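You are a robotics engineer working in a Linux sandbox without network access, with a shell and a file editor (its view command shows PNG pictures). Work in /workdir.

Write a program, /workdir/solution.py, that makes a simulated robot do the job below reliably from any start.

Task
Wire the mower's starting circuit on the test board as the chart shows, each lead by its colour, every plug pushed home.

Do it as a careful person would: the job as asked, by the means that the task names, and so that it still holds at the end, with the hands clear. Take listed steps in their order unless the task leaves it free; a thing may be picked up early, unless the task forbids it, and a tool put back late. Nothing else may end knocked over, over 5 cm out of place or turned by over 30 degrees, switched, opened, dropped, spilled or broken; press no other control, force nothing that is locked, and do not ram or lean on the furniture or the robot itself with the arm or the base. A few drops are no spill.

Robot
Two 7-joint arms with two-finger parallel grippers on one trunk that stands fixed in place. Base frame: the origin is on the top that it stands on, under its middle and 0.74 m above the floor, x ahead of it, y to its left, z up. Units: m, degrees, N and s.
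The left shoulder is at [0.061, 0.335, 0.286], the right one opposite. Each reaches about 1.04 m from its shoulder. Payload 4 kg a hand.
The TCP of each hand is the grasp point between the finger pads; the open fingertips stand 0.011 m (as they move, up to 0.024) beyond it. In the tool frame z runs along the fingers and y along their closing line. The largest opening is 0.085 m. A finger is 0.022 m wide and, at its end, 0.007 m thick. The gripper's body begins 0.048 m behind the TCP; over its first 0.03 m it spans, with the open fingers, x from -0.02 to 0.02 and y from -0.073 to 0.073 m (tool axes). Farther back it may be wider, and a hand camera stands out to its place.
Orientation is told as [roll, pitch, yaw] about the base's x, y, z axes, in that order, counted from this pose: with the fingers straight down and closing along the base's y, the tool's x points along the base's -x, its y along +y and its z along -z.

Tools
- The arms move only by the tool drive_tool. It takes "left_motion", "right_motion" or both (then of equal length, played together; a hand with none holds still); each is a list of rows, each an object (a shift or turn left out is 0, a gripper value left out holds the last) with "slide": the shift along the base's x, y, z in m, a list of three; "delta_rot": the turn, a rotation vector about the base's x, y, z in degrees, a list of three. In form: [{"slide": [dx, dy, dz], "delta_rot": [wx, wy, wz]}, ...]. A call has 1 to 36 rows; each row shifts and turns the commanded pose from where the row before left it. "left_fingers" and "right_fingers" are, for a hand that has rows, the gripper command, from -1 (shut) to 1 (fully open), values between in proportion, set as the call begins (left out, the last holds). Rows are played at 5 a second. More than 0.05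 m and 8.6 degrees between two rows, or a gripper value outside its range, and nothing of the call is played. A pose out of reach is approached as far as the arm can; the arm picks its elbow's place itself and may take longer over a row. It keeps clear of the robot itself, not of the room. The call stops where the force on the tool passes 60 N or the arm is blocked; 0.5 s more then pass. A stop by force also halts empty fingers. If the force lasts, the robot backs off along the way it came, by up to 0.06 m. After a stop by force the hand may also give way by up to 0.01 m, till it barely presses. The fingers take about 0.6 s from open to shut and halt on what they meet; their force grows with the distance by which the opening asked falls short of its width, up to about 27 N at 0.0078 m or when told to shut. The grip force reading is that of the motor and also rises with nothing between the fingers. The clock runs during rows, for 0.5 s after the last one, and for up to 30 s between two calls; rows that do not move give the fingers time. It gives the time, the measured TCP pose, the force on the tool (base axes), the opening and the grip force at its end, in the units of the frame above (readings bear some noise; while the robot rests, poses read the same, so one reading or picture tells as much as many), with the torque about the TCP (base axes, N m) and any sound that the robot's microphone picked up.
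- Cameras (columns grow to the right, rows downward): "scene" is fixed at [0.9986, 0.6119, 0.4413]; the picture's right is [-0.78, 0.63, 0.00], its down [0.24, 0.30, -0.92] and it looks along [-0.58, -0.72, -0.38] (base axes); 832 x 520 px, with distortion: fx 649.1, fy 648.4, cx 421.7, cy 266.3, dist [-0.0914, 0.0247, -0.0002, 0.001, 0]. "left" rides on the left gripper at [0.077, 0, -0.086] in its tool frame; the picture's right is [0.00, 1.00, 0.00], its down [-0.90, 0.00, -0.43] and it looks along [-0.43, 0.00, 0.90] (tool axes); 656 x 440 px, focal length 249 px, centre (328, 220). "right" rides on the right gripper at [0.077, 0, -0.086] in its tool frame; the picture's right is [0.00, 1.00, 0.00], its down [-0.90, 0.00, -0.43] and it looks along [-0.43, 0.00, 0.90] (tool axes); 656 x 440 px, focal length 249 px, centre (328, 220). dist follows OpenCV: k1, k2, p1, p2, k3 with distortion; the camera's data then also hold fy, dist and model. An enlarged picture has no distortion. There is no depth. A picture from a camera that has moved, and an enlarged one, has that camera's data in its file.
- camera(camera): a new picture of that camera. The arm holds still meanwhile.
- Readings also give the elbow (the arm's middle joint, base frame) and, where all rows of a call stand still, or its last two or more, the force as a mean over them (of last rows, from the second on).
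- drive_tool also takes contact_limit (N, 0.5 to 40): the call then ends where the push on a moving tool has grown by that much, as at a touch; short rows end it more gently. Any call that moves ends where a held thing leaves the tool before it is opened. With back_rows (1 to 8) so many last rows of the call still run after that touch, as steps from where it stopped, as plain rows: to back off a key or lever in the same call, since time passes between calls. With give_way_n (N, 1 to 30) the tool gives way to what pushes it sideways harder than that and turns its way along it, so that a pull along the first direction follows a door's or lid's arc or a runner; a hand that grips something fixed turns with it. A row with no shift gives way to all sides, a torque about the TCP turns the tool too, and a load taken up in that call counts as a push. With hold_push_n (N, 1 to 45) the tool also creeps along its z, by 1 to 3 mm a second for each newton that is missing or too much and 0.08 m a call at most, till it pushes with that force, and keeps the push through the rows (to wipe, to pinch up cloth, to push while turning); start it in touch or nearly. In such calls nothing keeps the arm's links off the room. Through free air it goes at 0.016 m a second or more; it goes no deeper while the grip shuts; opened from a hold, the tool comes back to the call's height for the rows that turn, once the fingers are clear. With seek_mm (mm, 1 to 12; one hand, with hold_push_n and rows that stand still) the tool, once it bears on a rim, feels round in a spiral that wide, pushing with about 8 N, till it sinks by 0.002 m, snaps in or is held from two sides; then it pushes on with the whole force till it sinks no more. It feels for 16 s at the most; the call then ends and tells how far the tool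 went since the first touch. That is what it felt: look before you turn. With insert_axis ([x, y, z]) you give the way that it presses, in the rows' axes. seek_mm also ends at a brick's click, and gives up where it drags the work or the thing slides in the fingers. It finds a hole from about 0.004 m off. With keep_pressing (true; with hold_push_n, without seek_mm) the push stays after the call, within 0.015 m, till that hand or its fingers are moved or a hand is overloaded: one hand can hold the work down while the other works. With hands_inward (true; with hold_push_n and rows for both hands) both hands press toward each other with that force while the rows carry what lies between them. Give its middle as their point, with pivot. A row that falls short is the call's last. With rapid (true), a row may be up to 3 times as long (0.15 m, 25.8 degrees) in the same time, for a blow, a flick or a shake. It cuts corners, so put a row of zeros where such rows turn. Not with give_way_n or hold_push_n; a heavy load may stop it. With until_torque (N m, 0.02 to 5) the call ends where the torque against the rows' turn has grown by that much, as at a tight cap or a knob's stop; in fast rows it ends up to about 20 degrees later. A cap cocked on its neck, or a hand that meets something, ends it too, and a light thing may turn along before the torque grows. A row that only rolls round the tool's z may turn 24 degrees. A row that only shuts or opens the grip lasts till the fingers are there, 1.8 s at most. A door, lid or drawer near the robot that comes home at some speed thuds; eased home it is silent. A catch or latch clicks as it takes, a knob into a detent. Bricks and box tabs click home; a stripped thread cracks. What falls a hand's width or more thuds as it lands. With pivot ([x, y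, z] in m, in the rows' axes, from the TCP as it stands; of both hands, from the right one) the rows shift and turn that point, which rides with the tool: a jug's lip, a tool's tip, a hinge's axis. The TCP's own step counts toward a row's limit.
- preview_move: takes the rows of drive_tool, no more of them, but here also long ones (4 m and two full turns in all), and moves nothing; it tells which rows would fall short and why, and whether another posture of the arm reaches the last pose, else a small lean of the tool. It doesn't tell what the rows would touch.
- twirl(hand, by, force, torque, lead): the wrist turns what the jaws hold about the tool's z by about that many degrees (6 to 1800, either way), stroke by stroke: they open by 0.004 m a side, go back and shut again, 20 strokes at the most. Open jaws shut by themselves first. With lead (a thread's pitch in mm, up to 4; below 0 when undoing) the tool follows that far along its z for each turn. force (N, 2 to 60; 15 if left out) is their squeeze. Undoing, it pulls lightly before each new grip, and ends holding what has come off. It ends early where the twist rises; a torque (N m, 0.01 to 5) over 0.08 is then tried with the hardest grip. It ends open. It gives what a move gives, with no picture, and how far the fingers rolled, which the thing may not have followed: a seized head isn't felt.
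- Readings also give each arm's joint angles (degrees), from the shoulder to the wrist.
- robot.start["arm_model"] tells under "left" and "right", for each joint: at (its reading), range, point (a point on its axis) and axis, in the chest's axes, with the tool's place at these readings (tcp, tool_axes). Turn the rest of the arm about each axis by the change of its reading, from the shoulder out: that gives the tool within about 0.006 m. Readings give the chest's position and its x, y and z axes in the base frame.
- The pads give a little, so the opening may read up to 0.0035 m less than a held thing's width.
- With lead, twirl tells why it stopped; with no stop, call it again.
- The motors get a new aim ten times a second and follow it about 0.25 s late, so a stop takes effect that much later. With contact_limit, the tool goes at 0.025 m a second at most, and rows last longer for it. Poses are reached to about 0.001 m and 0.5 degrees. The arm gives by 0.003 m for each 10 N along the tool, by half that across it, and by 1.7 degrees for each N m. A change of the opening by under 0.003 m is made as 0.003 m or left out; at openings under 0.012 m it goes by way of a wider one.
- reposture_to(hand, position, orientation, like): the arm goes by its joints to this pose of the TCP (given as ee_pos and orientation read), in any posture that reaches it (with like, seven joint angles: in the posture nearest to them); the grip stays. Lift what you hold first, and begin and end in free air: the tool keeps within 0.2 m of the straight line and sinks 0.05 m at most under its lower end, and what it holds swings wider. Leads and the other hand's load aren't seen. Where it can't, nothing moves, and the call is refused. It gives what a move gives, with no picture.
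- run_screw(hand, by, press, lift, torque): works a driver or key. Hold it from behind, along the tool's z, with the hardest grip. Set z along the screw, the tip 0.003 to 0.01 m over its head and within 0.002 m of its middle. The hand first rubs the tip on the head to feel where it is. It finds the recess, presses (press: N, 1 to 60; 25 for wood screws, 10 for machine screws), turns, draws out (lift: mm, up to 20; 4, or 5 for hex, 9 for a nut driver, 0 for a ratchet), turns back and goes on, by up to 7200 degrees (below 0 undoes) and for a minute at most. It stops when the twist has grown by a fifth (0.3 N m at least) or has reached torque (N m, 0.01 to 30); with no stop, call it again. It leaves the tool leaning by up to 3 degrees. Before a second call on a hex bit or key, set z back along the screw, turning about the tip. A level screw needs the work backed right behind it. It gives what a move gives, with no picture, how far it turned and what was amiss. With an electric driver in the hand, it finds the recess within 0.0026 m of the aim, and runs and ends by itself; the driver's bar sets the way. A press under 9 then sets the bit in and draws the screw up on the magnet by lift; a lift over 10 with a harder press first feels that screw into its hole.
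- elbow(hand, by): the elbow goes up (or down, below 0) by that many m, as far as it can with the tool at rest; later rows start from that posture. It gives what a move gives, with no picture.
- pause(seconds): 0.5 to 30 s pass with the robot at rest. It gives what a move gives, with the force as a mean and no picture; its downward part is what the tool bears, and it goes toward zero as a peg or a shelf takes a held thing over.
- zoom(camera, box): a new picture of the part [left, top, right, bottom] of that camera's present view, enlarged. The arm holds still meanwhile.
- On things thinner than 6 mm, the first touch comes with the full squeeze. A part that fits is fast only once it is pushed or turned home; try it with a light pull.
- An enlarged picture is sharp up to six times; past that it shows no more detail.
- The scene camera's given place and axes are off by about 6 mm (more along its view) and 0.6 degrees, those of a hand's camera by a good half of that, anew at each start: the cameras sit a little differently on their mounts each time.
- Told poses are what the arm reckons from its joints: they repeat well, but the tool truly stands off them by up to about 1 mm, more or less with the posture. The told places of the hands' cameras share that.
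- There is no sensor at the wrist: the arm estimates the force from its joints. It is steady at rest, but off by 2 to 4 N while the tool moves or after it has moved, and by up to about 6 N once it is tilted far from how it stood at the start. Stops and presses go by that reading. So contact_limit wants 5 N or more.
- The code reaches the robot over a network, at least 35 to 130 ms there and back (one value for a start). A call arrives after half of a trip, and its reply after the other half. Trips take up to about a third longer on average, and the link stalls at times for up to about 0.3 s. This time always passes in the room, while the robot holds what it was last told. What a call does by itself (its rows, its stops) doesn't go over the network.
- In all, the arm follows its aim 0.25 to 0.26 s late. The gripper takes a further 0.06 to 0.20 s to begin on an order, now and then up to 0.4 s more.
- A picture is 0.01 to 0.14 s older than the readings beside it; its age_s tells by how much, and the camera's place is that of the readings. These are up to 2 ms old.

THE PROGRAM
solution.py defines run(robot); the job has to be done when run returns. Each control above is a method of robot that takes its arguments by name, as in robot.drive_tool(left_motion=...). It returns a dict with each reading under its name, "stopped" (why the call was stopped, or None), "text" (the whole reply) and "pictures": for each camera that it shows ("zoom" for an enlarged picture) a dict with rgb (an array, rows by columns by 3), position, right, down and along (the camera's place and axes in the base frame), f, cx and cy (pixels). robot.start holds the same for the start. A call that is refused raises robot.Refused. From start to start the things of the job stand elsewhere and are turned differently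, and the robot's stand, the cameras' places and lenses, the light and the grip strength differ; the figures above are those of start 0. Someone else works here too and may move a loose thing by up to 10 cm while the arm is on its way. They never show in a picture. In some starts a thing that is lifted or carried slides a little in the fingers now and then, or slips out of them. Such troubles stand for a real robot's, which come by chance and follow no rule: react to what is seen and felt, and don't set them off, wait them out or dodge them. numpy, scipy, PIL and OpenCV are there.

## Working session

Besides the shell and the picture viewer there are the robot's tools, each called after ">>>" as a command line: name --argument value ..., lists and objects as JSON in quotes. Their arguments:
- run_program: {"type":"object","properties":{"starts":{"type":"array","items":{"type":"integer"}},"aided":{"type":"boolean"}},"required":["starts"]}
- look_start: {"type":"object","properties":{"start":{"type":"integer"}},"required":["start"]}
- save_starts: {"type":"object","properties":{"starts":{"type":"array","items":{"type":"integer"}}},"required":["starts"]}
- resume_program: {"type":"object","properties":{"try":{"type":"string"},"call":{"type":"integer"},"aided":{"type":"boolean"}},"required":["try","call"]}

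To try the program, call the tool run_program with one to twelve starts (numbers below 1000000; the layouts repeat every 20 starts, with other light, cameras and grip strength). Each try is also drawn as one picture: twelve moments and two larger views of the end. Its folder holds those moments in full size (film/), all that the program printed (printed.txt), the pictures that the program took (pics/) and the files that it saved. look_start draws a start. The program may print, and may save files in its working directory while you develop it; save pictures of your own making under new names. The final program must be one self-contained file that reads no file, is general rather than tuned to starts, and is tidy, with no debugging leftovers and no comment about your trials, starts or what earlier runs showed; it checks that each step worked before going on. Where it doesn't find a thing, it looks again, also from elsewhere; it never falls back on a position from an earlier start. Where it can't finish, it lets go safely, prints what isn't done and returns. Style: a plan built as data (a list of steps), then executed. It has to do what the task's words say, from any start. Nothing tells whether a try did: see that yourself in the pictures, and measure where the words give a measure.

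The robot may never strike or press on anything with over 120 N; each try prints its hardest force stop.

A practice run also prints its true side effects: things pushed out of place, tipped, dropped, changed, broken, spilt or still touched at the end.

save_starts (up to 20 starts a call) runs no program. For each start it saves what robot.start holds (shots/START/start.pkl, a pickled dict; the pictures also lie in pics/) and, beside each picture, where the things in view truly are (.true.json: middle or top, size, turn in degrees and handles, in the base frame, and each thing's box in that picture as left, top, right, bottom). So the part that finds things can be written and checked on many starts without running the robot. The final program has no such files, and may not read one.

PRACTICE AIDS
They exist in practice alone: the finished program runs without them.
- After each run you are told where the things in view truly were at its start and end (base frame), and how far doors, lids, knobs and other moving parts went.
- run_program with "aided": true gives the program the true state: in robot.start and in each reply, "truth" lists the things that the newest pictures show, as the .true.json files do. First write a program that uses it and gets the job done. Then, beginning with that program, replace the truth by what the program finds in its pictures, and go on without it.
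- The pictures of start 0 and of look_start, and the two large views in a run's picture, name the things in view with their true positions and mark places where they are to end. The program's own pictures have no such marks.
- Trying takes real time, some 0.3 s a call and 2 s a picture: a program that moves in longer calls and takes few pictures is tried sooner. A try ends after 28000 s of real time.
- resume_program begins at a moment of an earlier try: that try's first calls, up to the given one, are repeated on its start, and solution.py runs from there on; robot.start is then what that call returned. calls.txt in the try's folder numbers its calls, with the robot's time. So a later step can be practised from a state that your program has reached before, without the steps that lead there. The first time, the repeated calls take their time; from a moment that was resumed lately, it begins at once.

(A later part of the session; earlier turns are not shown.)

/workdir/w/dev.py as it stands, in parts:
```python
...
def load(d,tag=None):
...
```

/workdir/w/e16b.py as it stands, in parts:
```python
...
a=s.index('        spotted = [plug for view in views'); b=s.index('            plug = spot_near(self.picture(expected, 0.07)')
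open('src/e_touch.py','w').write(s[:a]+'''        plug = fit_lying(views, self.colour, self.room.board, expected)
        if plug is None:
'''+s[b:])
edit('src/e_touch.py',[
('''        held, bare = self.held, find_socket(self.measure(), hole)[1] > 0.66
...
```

>>> run_program --starts '[1000,1001,1002,1003,1004,1005,1006,1007,1008,1009,1010,1011]' --aided false

```text
start 1000: the program ran to its end; ended at 939 s after 562 calls; force stops 0; side effects: none; picture: runs/043_start1000/film.png
truly, at the start (base frame, m): red lead middle [0.424, -0.547, 0.001]; red plug middle [0.546, -0.518, 0.006], turned 115.0 degrees; red plug middle [0.526, -0.475, 0.006], turned 115.0 degrees; blue lead middle [0.338, 0.18, 0.003]; blue plug middle [0.432, 0.141, 0.006], turned 84.0 degrees; blue plug middle [0.437, 0.189, 0.006], turned 84.0 degrees; black lead middle [0.418, -0.359, 0.003]; black plug middle [0.535, -0.403, 0.006], turned 81.0 degrees; black plug middle [0.543, -0.355, 0.006], turned 81.0 degrees; yellow lead middle [0.338, 0.284, 0.003]; yellow plug middle [0.458, 0.276, 0.006], turned 98.0 degrees; yellow plug middle [0.452, 0.324, 0.006], turned 98.0 degrees; wiring chart middle [0.189, 0.011, 0.133], turned 91.0 degrees; yellow scrap tray middle [0.342, 0.46, 0.014], turned 90.0 degrees
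truly, at the end (base frame, m): red lead middle [0.317, -0.1, 0.155]; red plug middle [0.361, -0.201, 0.109], turned 135.0 degrees; red plug middle [0.356, 0.0, 0.083], turned -148.0 degrees; blue lead middle [0.412, 0.04, 0.14]; blue plug middle [0.356, 0.046, 0.083], turned 80.0 degrees; blue plug middle [0.466, -0.047, 0.063], turned 97.0 degrees; black lead middle [0.396, -0.209, 0.12]; black plug middle [0.466, -0.093, 0.063], turned 12.0 degrees; black plug middle [0.361, -0.269, 0.109], turned -16.0 degrees; yellow lead middle [0.38, -0.14, 0.14]; yellow plug middle [0.466, -0.188, 0.063], turned 4.0 degrees; yellow plug middle [0.356, -0.046, 0.083], turned 73.0 degrees; leaflet middle [0.093, 0.79, 0.133], turned 90.0 degrees
All four leads are wired as the chart shows.

start 1001: the program ran to its end; ended at 937 s after 530 calls; force stops 0; side effects: none; picture: runs/043_start1001/film.png
truly, at the start (base frame, m): red lead middle [0.375, -0.521, 0.003]; red plug middle [0.5, -0.513, 0.006], turned 104.0 degrees; red plug middle [0.488, -0.467, 0.006], turned 104.0 degrees; blue lead middle [0.386, 0.201, 0.003]; blue plug middle [0.488, 0.173, 0.006], turned 88.0 degrees; blue plug middle [0.49, 0.221, 0.006], turned 87.0 degrees; black lead middle [0.307, -0.372, 0.003]; black plug middle [0.419, -0.428, 0.006], turned 75.0 degrees; black plug middle [0.432, -0.382, 0.006], turned 75.0 degrees; yellow lead middle [0.393, 0.296, 0.003]; yellow plug middle [0.513, 0.283, 0.006], turned 95.0 degrees; yellow plug middle [0.508, 0.331, 0.006], turned 95.0 degrees; wiring chart middle [0.189, -0.024, 0.133], turned 90.0 degrees
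truly, at the end (base frame, m): red lead middle [0.455, 0.065, 0.097]; red plug middle [0.452, 0.221, 0.009], turned 7.0 degrees; red plug middle [0.357, 0.0, 0.086], turned -124.0 degrees; blue lead middle [0.426, 0.029, 0.153]; blue plug middle [0.356, 0.046, 0.083], turned 72.0 degrees; blue plug middle [0.466, -0.047, 0.063], turned 79.0 degrees; black lead middle [0.407, -0.181, 0.108]; black plug middle [0.466, -0.093, 0.063], turned -165.0 degrees; black plug middle [0.361, -0.269, 0.109], turned 44.0 degrees; yellow lead middle [0.435, -0.07, 0.095]; yellow plug middle [0.466, -0.188, 0.063], turned 176.0 degrees; yellow plug middle [0.356, -0.046, 0.083], turned 71.0 degrees; leaflet middle [0.093, 0.79, 0.133], turned 90.0 degrees
Couldn't inspect the plugs: the left arm was held up on its way
Couldn't inspect the plugs: the left arm was held up on its way
Couldn't inspect the plugs: the left arm was held up on its way
All four leads are wired as the chart shows.

start 1002: the program ran to its end; ended at 911 s after 532 calls; force stops 0; side effects: none; picture: runs/043_start1002/film.png
truly, at the start (base frame, m): red lead middle [0.172, -0.95, 0.0]; red plug middle [0.292, -0.913, 0.006], turned 118.0 degrees; red plug middle [0.269, -0.871, 0.006], turned 118.0 degrees; blue lead middle [0.291, -0.254, 0.003]; blue plug middle [0.367, -0.331, 0.006], turned 73.0 degrees; blue plug middle [0.381, -0.285, 0.006], turned 73.0 degrees; black lead middle [0.102, -0.845, 0.003]; black plug middle [0.215, -0.792, 0.006], turned 126.0 degrees; black plug middle [0.187, -0.753, 0.006], turned 126.0 degrees; yellow lead middle [0.177, -0.096, 0.003]; yellow plug middle [0.275, -0.166, 0.006], turned 66.0 degrees; yellow plug middle [0.295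, -0.123, 0.006], turned 66.0 degrees; wiring chart middle [-0.056, -0.614, 0.133], turned 78.0 degrees; rusty rewind spring middle [0.332, 0.09, 0.006], turned 90.0 degrees
truly, at the end (base frame, m): red lead middle [0.115, -0.501, 0.143]; red plug middle [0.161, -0.601, 0.109], turned 104.0 degrees; red plug middle [0.156, -0.4, 0.083], turned -172.0 degrees; blue lead middle [0.204, -0.412, 0.152]; blue plug middle [0.156, -0.354, 0.083], turned 129.0 degrees; blue plug middle [0.266, -0.447, 0.063], turned -163.0 degrees; black lead middle [0.194, -0.561, 0.169]; black plug middle [0.266, -0.493, 0.063], turned 19.0 degrees; black plug middle [0.161, -0.669, 0.109], turned 103.0 degrees; yellow lead middle [0.206, -0.488, 0.081]; yellow plug middle [0.156, -0.446, 0.083], turned 121.0 degrees; yellow plug middle [0.266, -0.588, 0.063], turned 177.0 degrees; wiring chart middle [-0.056, -0.614, 0.133], turned 78.0 degrees
All four leads are wired as the chart shows.

start 1003: the program ran to its end; ended at 810 s after 470 calls; force stops 0; side effects: none; picture: runs/043_start1003/film.png
truly, at the start (base frame, m): red lead middle [0.341, -0.446, 0.003]; red plug middle [0.451, -0.511, 0.006], turned 68.0 degrees; red plug middle [0.461, -0.469, 0.006], turned 70.0 degrees; blue lead middle [0.359, 0.202, 0.003]; blue plug middle [0.455, 0.158, 0.006], turned 79.0 degrees; blue plug middle [0.464, 0.205, 0.006], turned 79.0 degrees; black lead middle [0.419, -0.396, 0.004]; black plug middle [0.543, -0.383, 0.006], turned 106.0 degrees; black plug middle [0.529, -0.336, 0.006], turned 106.0 degrees; yellow lead middle [0.355, 0.27, 0.003]; yellow plug middle [0.479, 0.277, 0.006], turned 117.0 degrees; yellow plug middle [0.457, 0.319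, 0.006], turned 117.0 degrees; wiring chart middle [0.179, 0.027, 0.133], turned 86.0 degrees
truly, at the end (base frame, m): red lead middle [0.317, -0.1, 0.158]; red plug middle [0.361, -0.201, 0.109], turned 160.0 degrees; red plug middle [0.356, 0.0, 0.083], turned -160.0 degrees; blue lead middle [0.424, 0.029, 0.154]; blue plug middle [0.356, 0.046, 0.083], turned 72.0 degrees; blue plug middle [0.466, -0.047, 0.063], turned 93.0 degrees; black lead middle [0.387, -0.212, 0.118]; black plug middle [0.466, -0.093, 0.063], turned 17.0 degrees; black plug middle [0.361, -0.269, 0.109], turned -19.0 degrees; yellow lead middle [0.385, -0.123, 0.122]; yellow plug middle [0.466, -0.188, 0.063], turned -29.0 degrees; yellow plug middle [0.356, -0.046, 0.083], turned 76.0 degrees; leaflet middle [0.093, 0.79, 0.133], turned 90.0 degrees
All four leads are wired as the chart shows.

start 1004: the program ran to its end; ended at 874 s after 527 calls; force stops 0; side effects: none; picture: runs/043_start1004/film.png
truly, at the start (base frame, m): red lead middle [0.448, -0.452, 0.003]; red plug middle [0.563, -0.502, 0.006], turned 77.0 degrees; red plug middle [0.573, -0.455, 0.006], turned 77.0 degrees; blue lead middle [0.473, 0.128, 0.003]; blue plug middle [0.57, 0.09, 0.006], turned 109.0 degrees; blue plug middle [0.554, 0.136, 0.006], turned 109.0 degrees; black lead middle [0.434, -0.38, 0.003]; black plug middle [0.553, -0.417, 0.006], turned 83.0 degrees; black plug middle [0.559, -0.37, 0.006], turned 83.0 degrees; yellow lead middle [0.379, 0.263, 0.003]; yellow plug middle [0.498, 0.248, 0.006], turned 94.0 degrees; yellow plug middle [0.495, 0.296, 0.006], turned 94.0 degrees; wiring chart middle [0.171, -0.002, 0.133], turned 89.0 degrees
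truly, at the end (base frame, m): red lead middle [0.32, -0.099, 0.166]; red plug middle [0.361, -0.201, 0.109], turned 158.0 degrees; red plug middle [0.356, 0.0, 0.083], turned -157.0 degrees; blue lead middle [0.447, 0.033, 0.136]; blue plug middle [0.356, 0.046, 0.083], turned 88.0 degrees; blue plug middle [0.466, -0.047, 0.063], turned 18.0 degrees; black lead middle [0.38, -0.155, 0.144]; black plug middle [0.466, -0.093, 0.063], turned -10.0 degrees; black plug middle [0.361, -0.269, 0.109], turned 9.0 degrees; yellow lead middle [0.435, -0.083, 0.098]; yellow plug middle [0.356, -0.046, 0.083], turned 56.0 degrees; yellow plug middle [0.466, -0.188, 0.063], turned -160.0 degrees; leaflet middle [0.093, 0.79, 0.133], turned 90.0 degrees
All four leads are wired as the chart shows.

start 1005: the program ran to its end; ended at 935 s after 562 calls; force stops 0; side effects: none; picture: runs/043_start1005/film.png
truly, at the start (base frame, m): red lead middle [0.163, -0.916, 0.003]; red plug middle [0.287, -0.925, 0.006], turned 97.0 degrees; red plug middle [0.282, -0.878, 0.006], turned 97.0 degrees; blue lead middle [0.122, -0.231, 0.003]; blue plug middle [0.226, -0.251, 0.006], turned 92.0 degrees; blue plug middle [0.224, -0.203, 0.006], turned 92.0 degrees; black lead middle [0.252, -0.736, 0.003]; black plug middle [0.369, -0.767, 0.006], turned 77.0 degrees; black plug middle [0.379, -0.72, 0.006], turned 77.0 degrees; yellow lead middle [0.259, -0.198, 0.003]; yellow plug middle [0.37, -0.241, 0.006], turned 117.0 degrees; yellow plug middle [0.348, -0.198, 0.006], turned 117.0 degrees; rusty rewind spring middle [0.332, 0.09, 0.006], turned 90.0 degrees; yellow scrap tray middle [0.142, 0.06, 0.014], turned 90.0 degrees; rope reel middle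 [0.212, 0.21, 0.014], turned 90.0 degrees
truly, at the end (base frame, m): red lead middle [0.114, -0.502, 0.132]; red plug middle [0.161, -0.601, 0.109], turned 108.0 degrees; red plug middle [0.156, -0.4, 0.083], turned 173.0 degrees; blue lead middle [0.201, -0.42, 0.151]; blue plug middle [0.156, -0.354, 0.083], turned 127.0 degrees; blue plug middle [0.266, -0.447, 0.063], turned -164.0 degrees; black lead middle [0.215, -0.62, 0.094]; black plug middle [0.266, -0.493, 0.063], turned 10.0 degrees; black plug middle [0.161, -0.669, 0.109], turned 107.0 degrees; yellow lead middle [0.212, -0.49, 0.078]; yellow plug middle [0.156, -0.446, 0.083], turned 141.0 degrees; yellow plug middle [0.266, -0.588, 0.063], turned 177.0 degrees
All four leads are wired as the chart shows.

start 1006: the program ran to its end; ended at 896 s after 521 calls; force stops 0; side effects: none; picture: runs/043_start1006/film.png
truly, at the start (base frame, m): red lead middle [0.109, -0.839, 0.003]; red plug middle [0.233, -0.838, 0.006], turned 98.0 degrees; red plug middle [0.227, -0.79, 0.006], turned 98.0 degrees; blue lead middle [0.149, -0.223, 0.003]; blue plug middle [0.253, -0.243, 0.006], turned 92.0 degrees; blue plug middle [0.251, -0.195, 0.006], turned 92.0 degrees; black lead middle [0.22, -0.775, 0.003]; black plug middle [0.341, -0.789, 0.006], turned 88.0 degrees; black plug middle [0.343, -0.741, 0.006], turned 88.0 degrees; yellow lead middle [0.252, -0.11, 0.003]; yellow plug middle [0.372, -0.112, 0.006], turned 100.0 degrees; yellow plug middle [0.364, -0.065, 0.006], turned 100.0 degrees; wiring chart middle [-0.065, -0.627, 0.133], turned 102.0 degrees; rusty rewind spring middle [0.332, 0.09, 0.006], turned 90.0 degrees
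truly, at the end (base frame, m): red lead middle [0.126, -0.497, 0.178]; red plug middle [0.156, -0.4, 0.083], turned 18.0 degrees; red plug middle [0.161, -0.601, 0.109], turned 130.0 degrees; blue lead middle [0.206, -0.414, 0.153]; blue plug middle [0.156, -0.354, 0.083], turned 122.0 degrees; blue plug middle [0.266, -0.447, 0.063], turned -161.0 degrees; black lead middle [0.221, -0.621, 0.114]; black plug middle [0.266, -0.493, 0.063], turned 12.0 degrees; black plug middle [0.161, -0.669, 0.109], turned 107.0 degrees; yellow lead middle [0.184, -0.536, 0.145]; yellow plug middle [0.266, -0.588, 0.063], turned 57.0 degrees; yellow plug middle [0.156, -0.446, 0.083], turned 60.0 degrees; wiring chart middle [-0.065, -0.627, 0.133], turned 102.0 degrees
All four leads are wired as the chart shows.

start 1007: the program ran to its end; ended at 1095 s after 664 calls; force stops 0; side effects: none; picture: runs/043_start1007/film.png
truly, at the start (base frame, m): red lead middle [0.161, -0.848, 0.003]; red plug middle [0.276, -0.897, 0.006], turned 78.0 degrees; red plug middle [0.286, -0.85, 0.006], turned 78.0 degrees; blue lead middle [0.118, -0.246, 0.003]; blue plug middle [0.219, -0.212, 0.006], turned 96.0 degrees; black lead middle [0.261, -0.818, 0.003]; black plug middle [0.386, -0.837, 0.006], turned 121.0 degrees; black plug middle [0.361, -0.796, 0.006], turned 121.0 degrees; yellow lead middle [0.137, -0.052, 0.003]; yellow plug middle [0.239, -0.112, 0.006], turned 68.0 degrees; yellow plug middle [0.257, -0.068, 0.006], turned 68.0 degrees; rusty rewind spring middle [0.332, 0.09, 0.006], turned 90.0 degrees
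truly, at the end (base frame, m): red lead middle [0.124, -0.505, 0.13]; red plug middle [0.161, -0.601, 0.109], turned 62.0 degrees; red plug middle [0.156, -0.4, 0.083], turned -104.0 degrees; blue lead middle [0.195, -0.427, 0.145]; blue plug middle [0.156, -0.354, 0.083], turned 129.0 degrees; blue plug middle [0.266, -0.447, 0.063], turned -151.0 degrees; black lead middle [0.161, -0.557, 0.136]; black plug middle [0.265, -0.493, 0.064], turned 68.0 degrees; black plug middle [0.161, -0.669, 0.109], turned 122.0 degrees; yellow lead middle [0.181, -0.544, 0.137]; yellow plug middle [0.266, -0.588, 0.063], turned 5.0 degrees; yellow plug middle [0.156, -0.446, 0.083], turned 71.0 degrees
All four leads are wired as the chart shows.

start 1008: the program ran to its end; ended at 1005 s after 576 calls; force stops 0; side effects: none; picture: runs/043_start1008/film.png
truly, at the start (base frame, m): red lead middle [0.128, -0.926, 0.003]; red plug middle [0.253, -0.92, 0.006], turned 104.0 degrees; red plug middle [0.242, -0.873, 0.006], turned 104.0 degrees; blue lead middle [0.207, -0.189, 0.003]; blue plug middle [0.303, -0.235, 0.006], turned 78.0 degrees; blue plug middle [0.313, -0.188, 0.006], turned 78.0 degrees; black lead middle [0.266, -0.749, 0.003]; black plug middle [0.38, -0.733, 0.006], turned 95.0 degrees; black plug middle [0.376, -0.685, 0.006], turned 95.0 degrees; yellow lead middle [0.113, -0.09, 0.003]; yellow plug middle [0.232, -0.106, 0.006], turned 94.0 degrees; yellow plug middle [0.229, -0.058, 0.006], turned 94.0 degrees; wiring chart middle [-0.055, -0.612, 0.133], turned 97.0 degrees; rusty rewind spring middle [0.332, 0.09, 0.006], turned 90.0 degrees
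truly, at the end (base frame, m): red lead middle [0.115, -0.502, 0.136]; red plug middle [0.161, -0.601, 0.109], turned 106.0 degrees; red plug middle [0.156, -0.4, 0.083], turned -167.0 degrees; blue lead middle [0.204, -0.415, 0.153]; blue plug middle [0.156, -0.354, 0.083], turned 107.0 degrees; blue plug middle [0.266, -0.447, 0.063], turned -163.0 degrees; black lead middle [0.25, -0.612, 0.124]; black plug middle [0.266, -0.493, 0.063], turned 9.0 degrees; black plug middle [0.161, -0.669, 0.109], turned 113.0 degrees; yellow lead middle [0.216, -0.482, 0.089]; yellow plug middle [0.266, -0.588, 0.063], turned -115.0 degrees; yellow plug middle [0.156, -0.446, 0.083], turned 130.0 degrees; wiring chart middle [-0.055, -0.612, 0.133], turned 97.0 degrees
All four leads are wired as the chart shows.

start 1009: the program ran to its end; ended at 935 s after 541 calls; force stops 0; side effects: none; picture: runs/043_start1009/film.png
truly, at the start (base frame, m): red lead middle [0.233, -0.842, 0.003]; red plug middle [0.335, -0.898, 0.006], turned 57.0 degrees; red plug middle [0.36, -0.858, 0.006], turned 57.0 degrees; blue lead middle [0.3, -0.262, 0.003]; blue plug middle [0.363, -0.343, 0.006], turned 94.0 degrees; blue plug middle [0.36, -0.295, 0.006], turned 94.0 degrees; black lead middle [0.12, -0.775, 0.003]; black plug middle [0.239, -0.814, 0.006], turned 83.0 degrees; black plug middle [0.245, -0.766, 0.006], turned 83.0 degrees; yellow lead middle [0.185, -0.141, 0.003]; yellow plug middle [0.305, -0.132, 0.006], turned 106.0 degrees; yellow plug middle [0.292, -0.085, 0.006], turned 106.0 degrees; wiring chart middle [-0.086, -0.612, 0.133], turned 89.0 degrees; rusty rewind spring middle [0.332, 0.09, 0.006], turned 90.0 degrees
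truly, at the end (base frame, m): red lead middle [0.119, -0.503, 0.156]; red plug middle [0.161, -0.601, 0.109], turned 115.0 degrees; red plug middle [0.156, -0.4, 0.084], turned -166.0 degrees; blue lead middle [0.237, -0.357, 0.112]; blue plug middle [0.156, -0.354, 0.084], turned 98.0 degrees; blue plug middle [0.266, -0.447, 0.063], turned 108.0 degrees; black lead middle [0.2, -0.564, 0.172]; black plug middle [0.266, -0.493, 0.064], turned 17.0 degrees; black plug middle [0.161, -0.669, 0.109], turned 104.0 degrees; yellow lead middle [0.203, -0.485, 0.087]; yellow plug middle [0.266, -0.588, 0.063], turned 0.0 degrees; yellow plug middle [0.156, -0.446, 0.083], turned 135.0 degrees; wiring chart middle [-0.086, -0.612, 0.133], turned 89.0 degrees
All four leads are wired as the chart shows.

start 1010: the program ran to its end; ended at 1030 s after 597 calls; force stops 0; side effects: none; picture: runs/043_start1010/film.png
truly, at the start (base frame, m): red lead middle [0.183, -0.836, 0.003]; red plug middle [0.28, -0.915, 0.006], turned 62.0 degrees; red plug middle [0.303, -0.873, 0.006], turned 62.0 degrees; blue lead middle [0.182, -0.238, 0.003]; blue plug middle [0.285, -0.264, 0.006], turned 89.0 degrees; blue plug middle [0.285, -0.216, 0.006], turned 89.0 degrees; black lead middle [0.117, -0.731, 0.008]; black plug middle [0.217, -0.796, 0.006], turned 67.0 degrees; black plug middle [0.236, -0.752, 0.006], turned 67.0 degrees; yellow lead middle [0.143, -0.042, 0.003]; yellow plug middle [0.25, -0.088, 0.006], turned 71.0 degrees; yellow plug middle [0.265, -0.043, 0.006], turned 71.0 degrees; wiring chart middle [-0.069, -0.632, 0.133], turned 102.0 degrees; rusty rewind spring middle [0.332, 0.09, 0.006], turned 90.0 degrees; yellow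 scrap tray middle [0.142, 0.06, 0.014], turned 90.0 degrees; rope reel middle [0.212, 0.21, 0.014], turned 90.0 degrees
truly, at the end (base frame, m): red lead middle [0.118, -0.501, 0.148]; red plug middle [0.161, -0.601, 0.109], turned 122.0 degrees; red plug middle [0.156, -0.4, 0.083], turned -157.0 degrees; blue lead middle [0.205, -0.415, 0.153]; blue plug middle [0.156, -0.354, 0.083], turned 112.0 degrees; blue plug middle [0.266, -0.447, 0.063], turned -156.0 degrees; black lead middle [0.218, -0.633, 0.116]; black plug middle [0.266, -0.493, 0.063], turned 39.0 degrees; black plug middle [0.161, -0.669, 0.109], turned 138.0 degrees; yellow lead middle [0.178, -0.489, 0.1]; yellow plug middle [0.266, -0.588, 0.063], turned 3.0 degrees; yellow plug middle [0.156, -0.446, 0.083], turned 72.0 degrees; wiring chart middle [-0.069, -0.632, 0.133], turned 102.0 degrees
All four leads are wired as the chart shows.

start 1011: the program ran to its end; ended at 957 s after 533 calls; force stops 0; side effects: none; picture: runs/043_start1011/film.png
truly, at the start (base frame, m): red lead middle [0.441, -0.526, 0.003]; red plug middle [0.566, -0.519, 0.006], turned 104.0 degrees; red plug middle [0.554, -0.472, 0.006], turned 104.0 degrees; blue lead middle [0.479, 0.2, 0.003]; blue plug middle [0.576, 0.162, 0.006], turned 78.0 degrees; blue plug middle [0.586, 0.209, 0.006], turned 78.0 degrees; black lead middle [0.37, -0.416, 0.003]; black plug middle [0.494, -0.401, 0.006], turned 107.0 degrees; black plug middle [0.48, -0.355, 0.006], turned 107.0 degrees; yellow lead middle [0.33, 0.326, 0.003]; yellow plug middle [0.413, 0.239, 0.006], turned 55.0 degrees; yellow plug middle [0.44, 0.279, 0.006], turned 55.0 degrees; wiring chart middle [0.168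, 0.005, 0.133], turned 87.0 degrees; yellow scrap tray middle [0.342, 0.46, 0.014], turned 90.0 degrees
truly, at the end (base frame, m): red lead middle [0.317, -0.1, 0.159]; red plug middle [0.361, -0.201, 0.109], turned 161.0 degrees; red plug middle [0.356, 0.0, 0.083], turned 126.0 degrees; blue lead middle [0.413, 0.003, 0.163]; blue plug middle [0.356, 0.046, 0.083], turned 87.0 degrees; blue plug middle [0.466, -0.047, 0.063], turned 98.0 degrees; black lead middle [0.38, -0.155, 0.144]; black plug middle [0.466, -0.093, 0.063], turned 15.0 degrees; black plug middle [0.361, -0.269, 0.109], turned -15.0 degrees; yellow lead middle [0.434, -0.079, 0.092]; yellow plug middle [0.356, -0.046, 0.083], turned 52.0 degrees; yellow plug middle [0.466, -0.188, 0.063], turned -153.0 degrees; leaflet middle [0.093, 0.79, 0.133], turned 90.0 degrees
All four leads are wired as the chart shows.
```

```bash
cd /workdir; ls runs/043_start1001; tail -75 runs/043_start1001/calls.txt | cut -c1-260
```

```text
calls.txt
film
film.png
pics
printed.txt
solution.py
456 801.2 s zoom
457 802.4 s zoom
458 802.7 s zoom
459 807.0 s reposture_to
460 810.8 s reposture_to
461 813.2 s reposture_to
462 815.6 s reposture_to
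463 818.1 s reposture_to
464 821.3 s reposture_to
465 823.2 s reposture_to
466 823.3 s zoom
467 824.7 s drive_tool
468 824.8 s zoom
469 827.4 s drive_tool
470 830.2 s drive_tool
471 831.8 s drive_tool
472 834.7 s drive_tool
473 834.8 s zoom
474 838.6 s reposture_to
475 840.6 s reposture_to
476 842.6 s reposture_to
477 844.2 s reposture_to
478 846.4 s reposture_to
479 848.5 s reposture_to
480 850.8 s reposture_to
481 851.7 s drive_tool
482 851.8 s zoom
483 852.3 s zoom
484 853.5 s drive_tool
485 854.2 s drive_tool
486 855.0 s drive_tool
487 857.8 s drive_tool
488 859.8 s drive_tool
489 861.3 s drive_tool
490 862.7 s drive_tool
491 864.5 s drive_tool
492 866.3 s drive_tool
493 866.4 s zoom
494 869.2 s drive_tool
495 871.5 s drive_tool
496 874.1 s drive_tool
497 875.5 s drive_tool
498 877.7 s drive_tool
499 883.7 s drive_tool
500 885.0 s drive_tool
501 888.0 s drive_tool
502 888.7 s drive_tool
503 890.8 s drive_tool
504 892.6 s drive_tool
505 895.1 s drive_tool
506 896.9 s drive_tool
507 898.8 s reposture_to
508 900.5 s reposture_to
509 901.3 s drive_tool
510 902.0 s drive_tool
511 903.8 s drive_tool
512 905.2 s drive_tool
513 906.8 s drive_tool
514 908.7 s reposture_to
515 910.3 s reposture_to
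516 911.1 s drive_tool
517 911.9 s drive_tool
518 914.5 s drive_tool
519 915.9 s drive_tool
520 917.6 s drive_tool
521 919.6 s reposture_to
522 921.1 s reposture_to
523 921.9 s drive_tool
524 922.7 s drive_tool
525 925.4 s drive_tool
526 926.7 s drive_tool
527 928.7 s drive_tool
528 931.5 s reposture_to
529 934.1 s reposture_to
530 936.7 s reposture_to
```

View /workdir/runs/043_start1001/film.png

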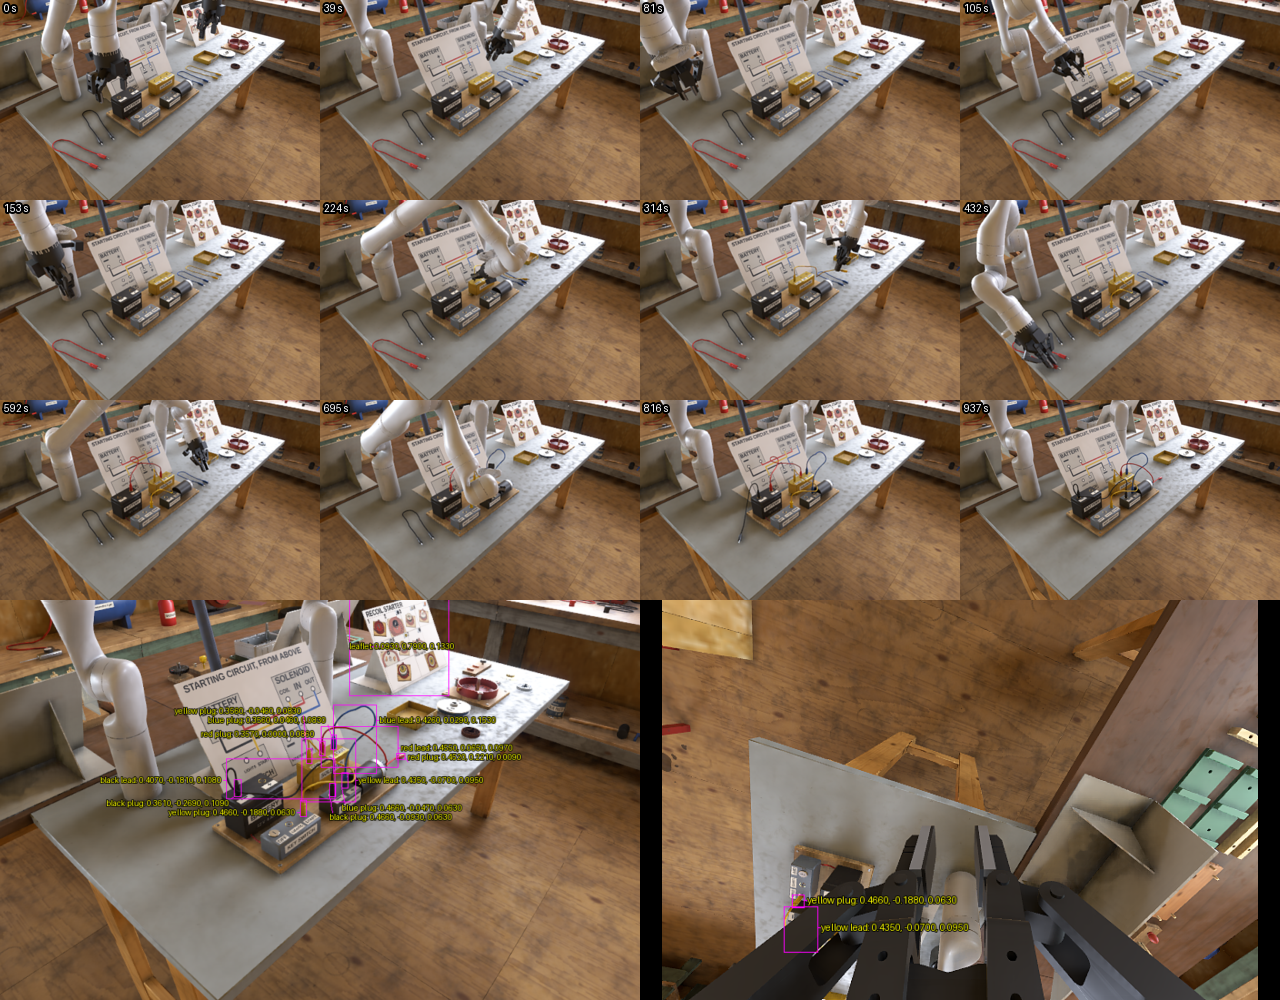

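```bash
cd /workdir; ls runs/043_start1001/film; ls runs/043_start1001/pics | tail -12; cat w/pics.py; cat src/z_dev.py
```

```text
00_0s.png
01_39s.png
02_81s.png
03_105s.png
04_153s.png
05_224s.png
06_314s.png
07_432s.png
08_592s.png
09_695s.png
10_816s.png
11_937s.png
517_zoom.json
517_zoom.png
519_zoom.json
519_zoom.png
524_zoom.json
524_zoom.png
533_zoom.json
533_zoom.png
534_zoom.json
534_zoom.png
545_zoom.json
545_zoom.png
import sys; sys.argv0=sys.argv; 
exec(open('/workdir/w/dev.py').read().split("if __name__")[0])
cols=int(sys.argv[1]); sc=float(sys.argv[2]); ims=[]
for a in sys.argv[3:]:
    r,cs=a.split(':'); d=glob.glob(f'/workdir/runs/{r}')[0] if '_' in r else sorted(glob.glob(f'/workdir/runs/*_start{r}'))[-1]
    L=load(d)
    for c in cs.split(','):
        e=min(L,key=lambda e:abs(e['call']-int(c))); im=lab(e); cv2.putText(im,r,(5,45),0,.7,(0,255,0),2); ims.append(cv2.resize(im,(656,440)))
sheet(ims,cols,'/workdir/w/a.png',sc)


# ======== development hooks ========
import pickle, os, time as _time, traceback
np.set_printoptions(precision=4, suppress=True, linewidth=250, legacy="1.25")
DEV_LIMIT = 6
DEV_CALLS = 820
DEV = {"calls": 0, "log": [], "time": 0.0, "tag": "", "truth": {}, "found": []}


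def _fmt(x):
    if isinstance(x, (float, np.floating)):
        return f"{x:.4g}"
    return str(x)


def note(*a):
    with open("notes.txt", "a") as f:
        f.write(f"[{DEV['calls']} t{DEV['time']:.0f}] " + " ".join(_fmt(x) for x in a) + "\n")


_call = Rig.call


def _logged(self, name, **arguments):
    DEV["calls"] += 1
    try:
        reply = _call(self, name, **arguments)
    except Trouble as e:
        note("REFUSED", name, str(e)[:300])
        raise
    DEV["time"] = reply.get("time", DEV["time"])
    hand = arguments.get("hand") or arguments.get("camera") or ("left" if "left_motion" in arguments else "right")
    if reply.get("pictures"):
        DEV["truth"] = reply.get("truth") or []
        import inspect
        tag = "/".join(f.function for f in inspect.stack()[1:4] if f.function not in ("picture", "<listcomp>"))
        pic = list(reply["pictures"].values())[0]
        entry = dict(call=DEV["calls"], tag=tag, hand=hand, picture=pic, truth=reply.get("truth"), board=self.room.board,
                     mount=self.mounts.get(hand), pose=self.pose(hand) if hand != "scene" else None,
                     opening=self.opening(hand) if hand != "scene" else None, extra=DEV["tag"])
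        if hand != "scene":
            p, R = self.pose(hand); lens = self.lenses[hand]
            pic = {**pic, "position": p + R @ lens["position"], **{n: R @ lens[n] for n in ("right", "down", "along")}}
        entry["picture"] = {**pic, "rgb": cv2.imencode(".png", np.asarray(pic["rgb"]))[1]}
        with open("log.pkl", "ab") as f:
            pickle.dump(entry, f)
    else:
        with open("moves.txt", "a") as f:
            like = np.round(np.array(arguments["like"]) - reply[hand + "_joint angles"]) if "like" in arguments else ""
            extra = {k: v for k, v in reply.items() if not k.startswith(("left_", "right_", "chest")) and k not in ("text", "pictures", "truth", "time", "stopped")}
            f.write(f"{DEV['calls']} t{DEV['time']} {name[:5]} {hand} {reply.get(hand+'_ee_pos')} {reply.get(hand+'_orientation')} F{reply.get(hand+'_ft_force')} op {reply.get(hand+'_opening')} {reply.get(hand+'_finger_force')} q{reply.get(hand+'_joint angles')} {like} {reply['stopped'] or ''} {extra or ''}\n")
    return reply


Rig.call = _logged


def checkpoint(job, name):
    robot, job.rig.robot = job.rig.robot, None
    stations, job.stations = job.stations, []
    with open(f"state_{DEV['calls']}.pkl", "wb") as f:
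        pickle.dump((name, _plain(job)), f)
    job.rig.robot, job.stations = robot, stations


def _plain(job):
    rig = dict(job.rig.__dict__)
    rig["told"] = {k: v for k, v in rig["told"].items() if k != "pictures"}
    rig["arms"] = {h: a.__dict__ for h, a in rig["arms"].items()}
    rig["room"] = rig["room"].__dict__
    d = {**{k: v for k, v in job.__dict__.items() if k not in ("rig", "room")}, "rig": rig}
    d["failed"] = [tuple(m) for m in job.failed]
    d["table"] = job.table and {**job.table.__dict__, "points": None}
    d["sightings"] = {c: [tuple(p) for p in v] for c, v in job.sightings.items()}
    return d


def revive(path, robot=None):
    name, d = pickle.load(open(path, "rb"))
    def make(cls, fields):
        o = cls.__new__(cls); o.__dict__.update(fields); return o
    rig = make(Rig, d["rig"])
    rig.arms = {h: make(Arm, a) for h, a in rig.arms.items()}
    rig.room, rig.robot = make(Room, rig.room), robot
    if not isinstance(rig.__dict__.get("sounds"), Counter): rig.sounds = Counter()
    d.setdefault("shifts", Counter()); d.setdefault("askew", 0); d["failed"] = [Move(*m) for m in d.get("failed", [])]
    if "outcomes" not in d:
        d["outcomes"] = {n: "unsure" if n in d.get("doubted", ()) else "home" if n in rig.room.plugged else "gone" for n in SOCKETS}
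    d.setdefault("inspected", False); d.setdefault("blocked", set())
    if d.get("table"):
        table = Table(d["table"]["board"]); table.__dict__.update({k: v for k, v in d["table"].items() if v is not None}); d["table"] = table
    d["sightings"] = {c: [Plug(*p) for p in v] for c, v in (d.get("sightings") or {}).items()} if isinstance(d.get("sightings"), dict) else {}
    return name, make(Job, {**d, "rig": rig, "room": rig.room})


def run(robot):
    first = 0
    if robot.start["time"] < 1:
        job = Job(robot)
    else:
        path = open("/workdir/resume.txt").read().strip()
        first, job = revive(path, robot)
        DEV["base"] = sum(job.failures.values())
        DEV["calls"] = DEV["first"] = int(path.split("_")[-1][:-4])
        if os.path.exists("/workdir/exp.py"):
            try:
                exec(open("/workdir/exp.py").read(), {**globals(), "job": job, "rig": job.rig, "room": job.room})
            except Exception:
                print(traceback.format_exc()[-1200:])
            return
    for i, (what, step, arguments, vital) in enumerate(PLAN + ENDING):
        if i < first:
            continue
        DEV["step"] = i
        checkpoint(job, i)
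        t, c = _time.time(), DEV["calls"]
        if i < 13 or i >= len(PLAN): note("==", what)
        try:
            step(job, *arguments)
        except Trouble as e:
            print("TROUBLE in", what, e); note("TROUBLE", e)
        except DevAbort:
            print("aborted in", what)
            break
        except Exception:
            print(traceback.format_exc()[-900:]); note(traceback.format_exc())
            break
        if DEV["calls"] > c: note("took", round(_time.time() - t), "s real")
    print("plugged", len(job.room.plugged), "doubted", {k: v for k, v in job.outcomes.items() if v in ("proud", "unsure")}, "failures", list(job.failures.values()))


class DevAbort(BaseException):
    pass


def dev_failure(job):
    if sum(job.failures.values()) > DEV.get("base", 0) + DEV_LIMIT:
        raise DevAbort()


def dev_checkpoint(job):
    checkpoint(job, DEV["step"])
    if DEV["calls"] > DEV.get("first", 0) + DEV_CALLS:
        raise DevAbort()


def true_plugs(truth, colour):
    out = []
    for t in truth or []:
        if t["name"] == colour + " plug":
            tilt = t.get("tilt", 0) * DEG
            out.append((np.array(t["centre"]), heading(np.array((t["yaw"] - 90) * DEG)) * np.sin(tilt) + UP * np.cos(tilt), t))
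    return out


def dev_compare(grasp, what, plug):
    T = true_plugs(DEV["truth"], grasp.colour)
    centre = plug.middle + 0.004 * plug.axis
    extra = ""
    if T:
        c, u, t = min(T, key=lambda t: np.linalg.norm(t[0] - centre))
        y = grasp.rig.pose(grasp.hand)[1][:, 1]
        frame = np.c_[plug.axis, y, np.cross(plug.axis, y)]
        extra = f"err(along,y,w) {np.round((centre - c) @ frame * 1000, 1)} tilt {np.degrees(np.arccos(abs(plug.axis[2]))):.1f} true tilt {t.get('tilt')} yaw {t['yaw']} z {c[2]}"
    note("  ", what, round(float(plug.score), 2), extra)


def dev_found(job, colour, plug, spotted, fitted):
    T = true_plugs(DEV["truth"], colour)
    err = min([np.linalg.norm(t[0] - fitted.middle - 0.004 * fitted.axis) for t in T], default=1)
    note("   found", colour, "TRUE" if err < 0.01 else "FALSE", round(float(plug.score), 2), round(float(spotted.score), 2), round(float(fitted.score), 2),
         np.round(relative(job.room.board, fitted.middle), 3).tolist(), round(float(bearing(fitted.axis)) / DEG), round(1000 * err, 1))


def dev_height(job, name, colour):
    home = job.room.socket(name) + UP * 0.011
    T = [t[0] - home for t in true_plugs(DEV["truth"], colour)]
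    return np.round(1000 * min(T, key=np.linalg.norm)) if T else None


def dev_seated(job, grasp, socket):
    if socket and DEV["truth"]:
        job.rig.picture(grasp.hand)
        note("SEATED", socket, dev_height(job, socket, grasp.colour))


def dev_inspect(job, view, name, colour, home, plug):
    note("inspect", name, round(float(plug.score), 2), np.round(1000 * (plug.middle - home.middle), 1), "socket", round(float(find_socket(view, job.room.socket(name))[1]), 2),
         "true", dev_height(job, name, colour))


def dev_state(s):
    return np.r_[np.round(s[:3], 3), np.round(s[3:7] / DEG), s[7]].tolist()


_gauge = Grasp.gauge


def _forced(self, hole):
    outcome = _gauge(self, hole)
    if os.path.exists("/workdir/force.txt") and not DEV.get("forced", {}).get(tuple(np.round(hole, 2))):
        DEV.setdefault("forced", {})[tuple(np.round(hole, 2))] = True
        return "proud"
    return outcome


Grasp.gauge = _forced


def dev_average(grasp, view, expected, plug):
    if False:
        views = [view] + [grasp.picture(expected, 0.01) for _ in range(2)]
        mean = copy.copy(view); mean.rgb = np.mean([v.rgb for v in views], 0)
        dev_compare(grasp, f"mean(noise {np.std(views[1].rgb - views[2].rgb):.1f})", fit_held(mean, grasp.colour, expected, grasp.rig.pose(grasp.hand)[1][:, 1]))


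def dev_scan(grasp, hole):
    if os.path.exists("/workdir/scan.txt"):
        widths = []
        for h in (1.2, .2, -.8, -1.8, -2.8):
            widths.append(round(1000 * grasp.pinch(hole, h / 1000), 1))
            if widths[-1] > 10.5: break
        R = grasp.rig.pose(grasp.hand)[1]
        note("SCAN", grasp.hand, round(float(np.degrees(np.arcsin(-R[2, 2])))), round(float(np.sign(R[2, 0]))), widths)


def dev_trace(views, path, shown):
    tiles = []
    for view in views:
        image = np.ascontiguousarray(view.rgb.clip(0, 255).astype(np.uint8)[..., ::-1])
        for pixel in view.project(path):
            cv2.circle(image, tuple(int(c) for c in pixel), 2, (0, 255, 0), -1)
        tiles.append(image)
    cv2.imwrite(f"trace_{DEV['calls']}.png", np.hstack(tiles))
    note("trace", np.round(10 * shown).astype(int).tolist(), "z", np.round(1000 * path[:, 2]).tolist())
```

```bash
cd /workdir; python3 - <<'E'
import cv2,numpy as np,json
d='runs/043_start1001/'
ims=[cv2.resize(cv2.imread(d+f),(820,540)) for f in ['film/10_816s.png','film/11_937s.png','pics/533_zoom.png','pics/545_zoom.png']]
cv2.imwrite('w/a.png',np.vstack([np.hstack(ims[:2]),np.hstack(ims[2:])]))
for n in (517,519,524,533,534,545): print(n,json.load(open(d+f'pics/{n}_zoom.json')))
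E
```

```text
517 {'position': [0.3486, -0.4031, 0.2064], 'right': [-0.7332, -0.68, 0.0005], 'down': [-0.6553, 0.7064, -0.2673], 'along': [0.1814, -0.1964, -0.9636], 'f': 941.1, 'cx': 492.9, 'cy': 196.4, 'age_s': 0.112}
519 {'position': [0.3736, -0.3801, 0.2066], 'right': [-0.7309, -0.6824, 0.0025], 'down': [-0.6587, 0.7047, -0.2635], 'along': [0.178, -0.1943, -0.9647], 'f': 934.0, 'cx': 341.7, 'cy': 198.2, 'age_s': 0.097}
524 {'position': [0.3924, -0.4081, 0.1821], 'right': [-0.7306, -0.6828, 0.0023], 'down': [-0.6577, 0.7028, -0.2714], 'along': [0.1837, -0.1997, -0.9625], 'f': 863.0, 'cx': 342.4, 'cy': 81.6, 'age_s': 0.111}
533 {'position': [0.3293, -0.0933, 0.1076], 'right': [0.0036, 1.0, -0.0052], 'down': [0.278, 0.004, 0.9606], 'along': [0.9606, -0.0049, -0.278], 'f': 868.0, 'cx': 341.4, 'cy': 81.6, 'age_s': 0.083}
534 {'position': [0.3293, -0.0933, 0.1078], 'right': [0.0034, 1.0, -0.0055], 'down': [0.2779, 0.0043, 0.9606], 'along': [0.9606, -0.0048, -0.2779], 'f': 1491.7, 'cx': 345.4, 'cy': 363.6, 'age_s': 0.106}
545 {'position': [0.3282, -0.0956, 0.0874], 'right': [-0.0022, 1.0, -0.0005], 'down': [0.2723, 0.0011, 0.9623], 'along': [0.9622, 0.002, -0.2723], 'f': 873.2, 'cx': 338.7, 'cy': 80.1, 'age_s': 0.087}
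```

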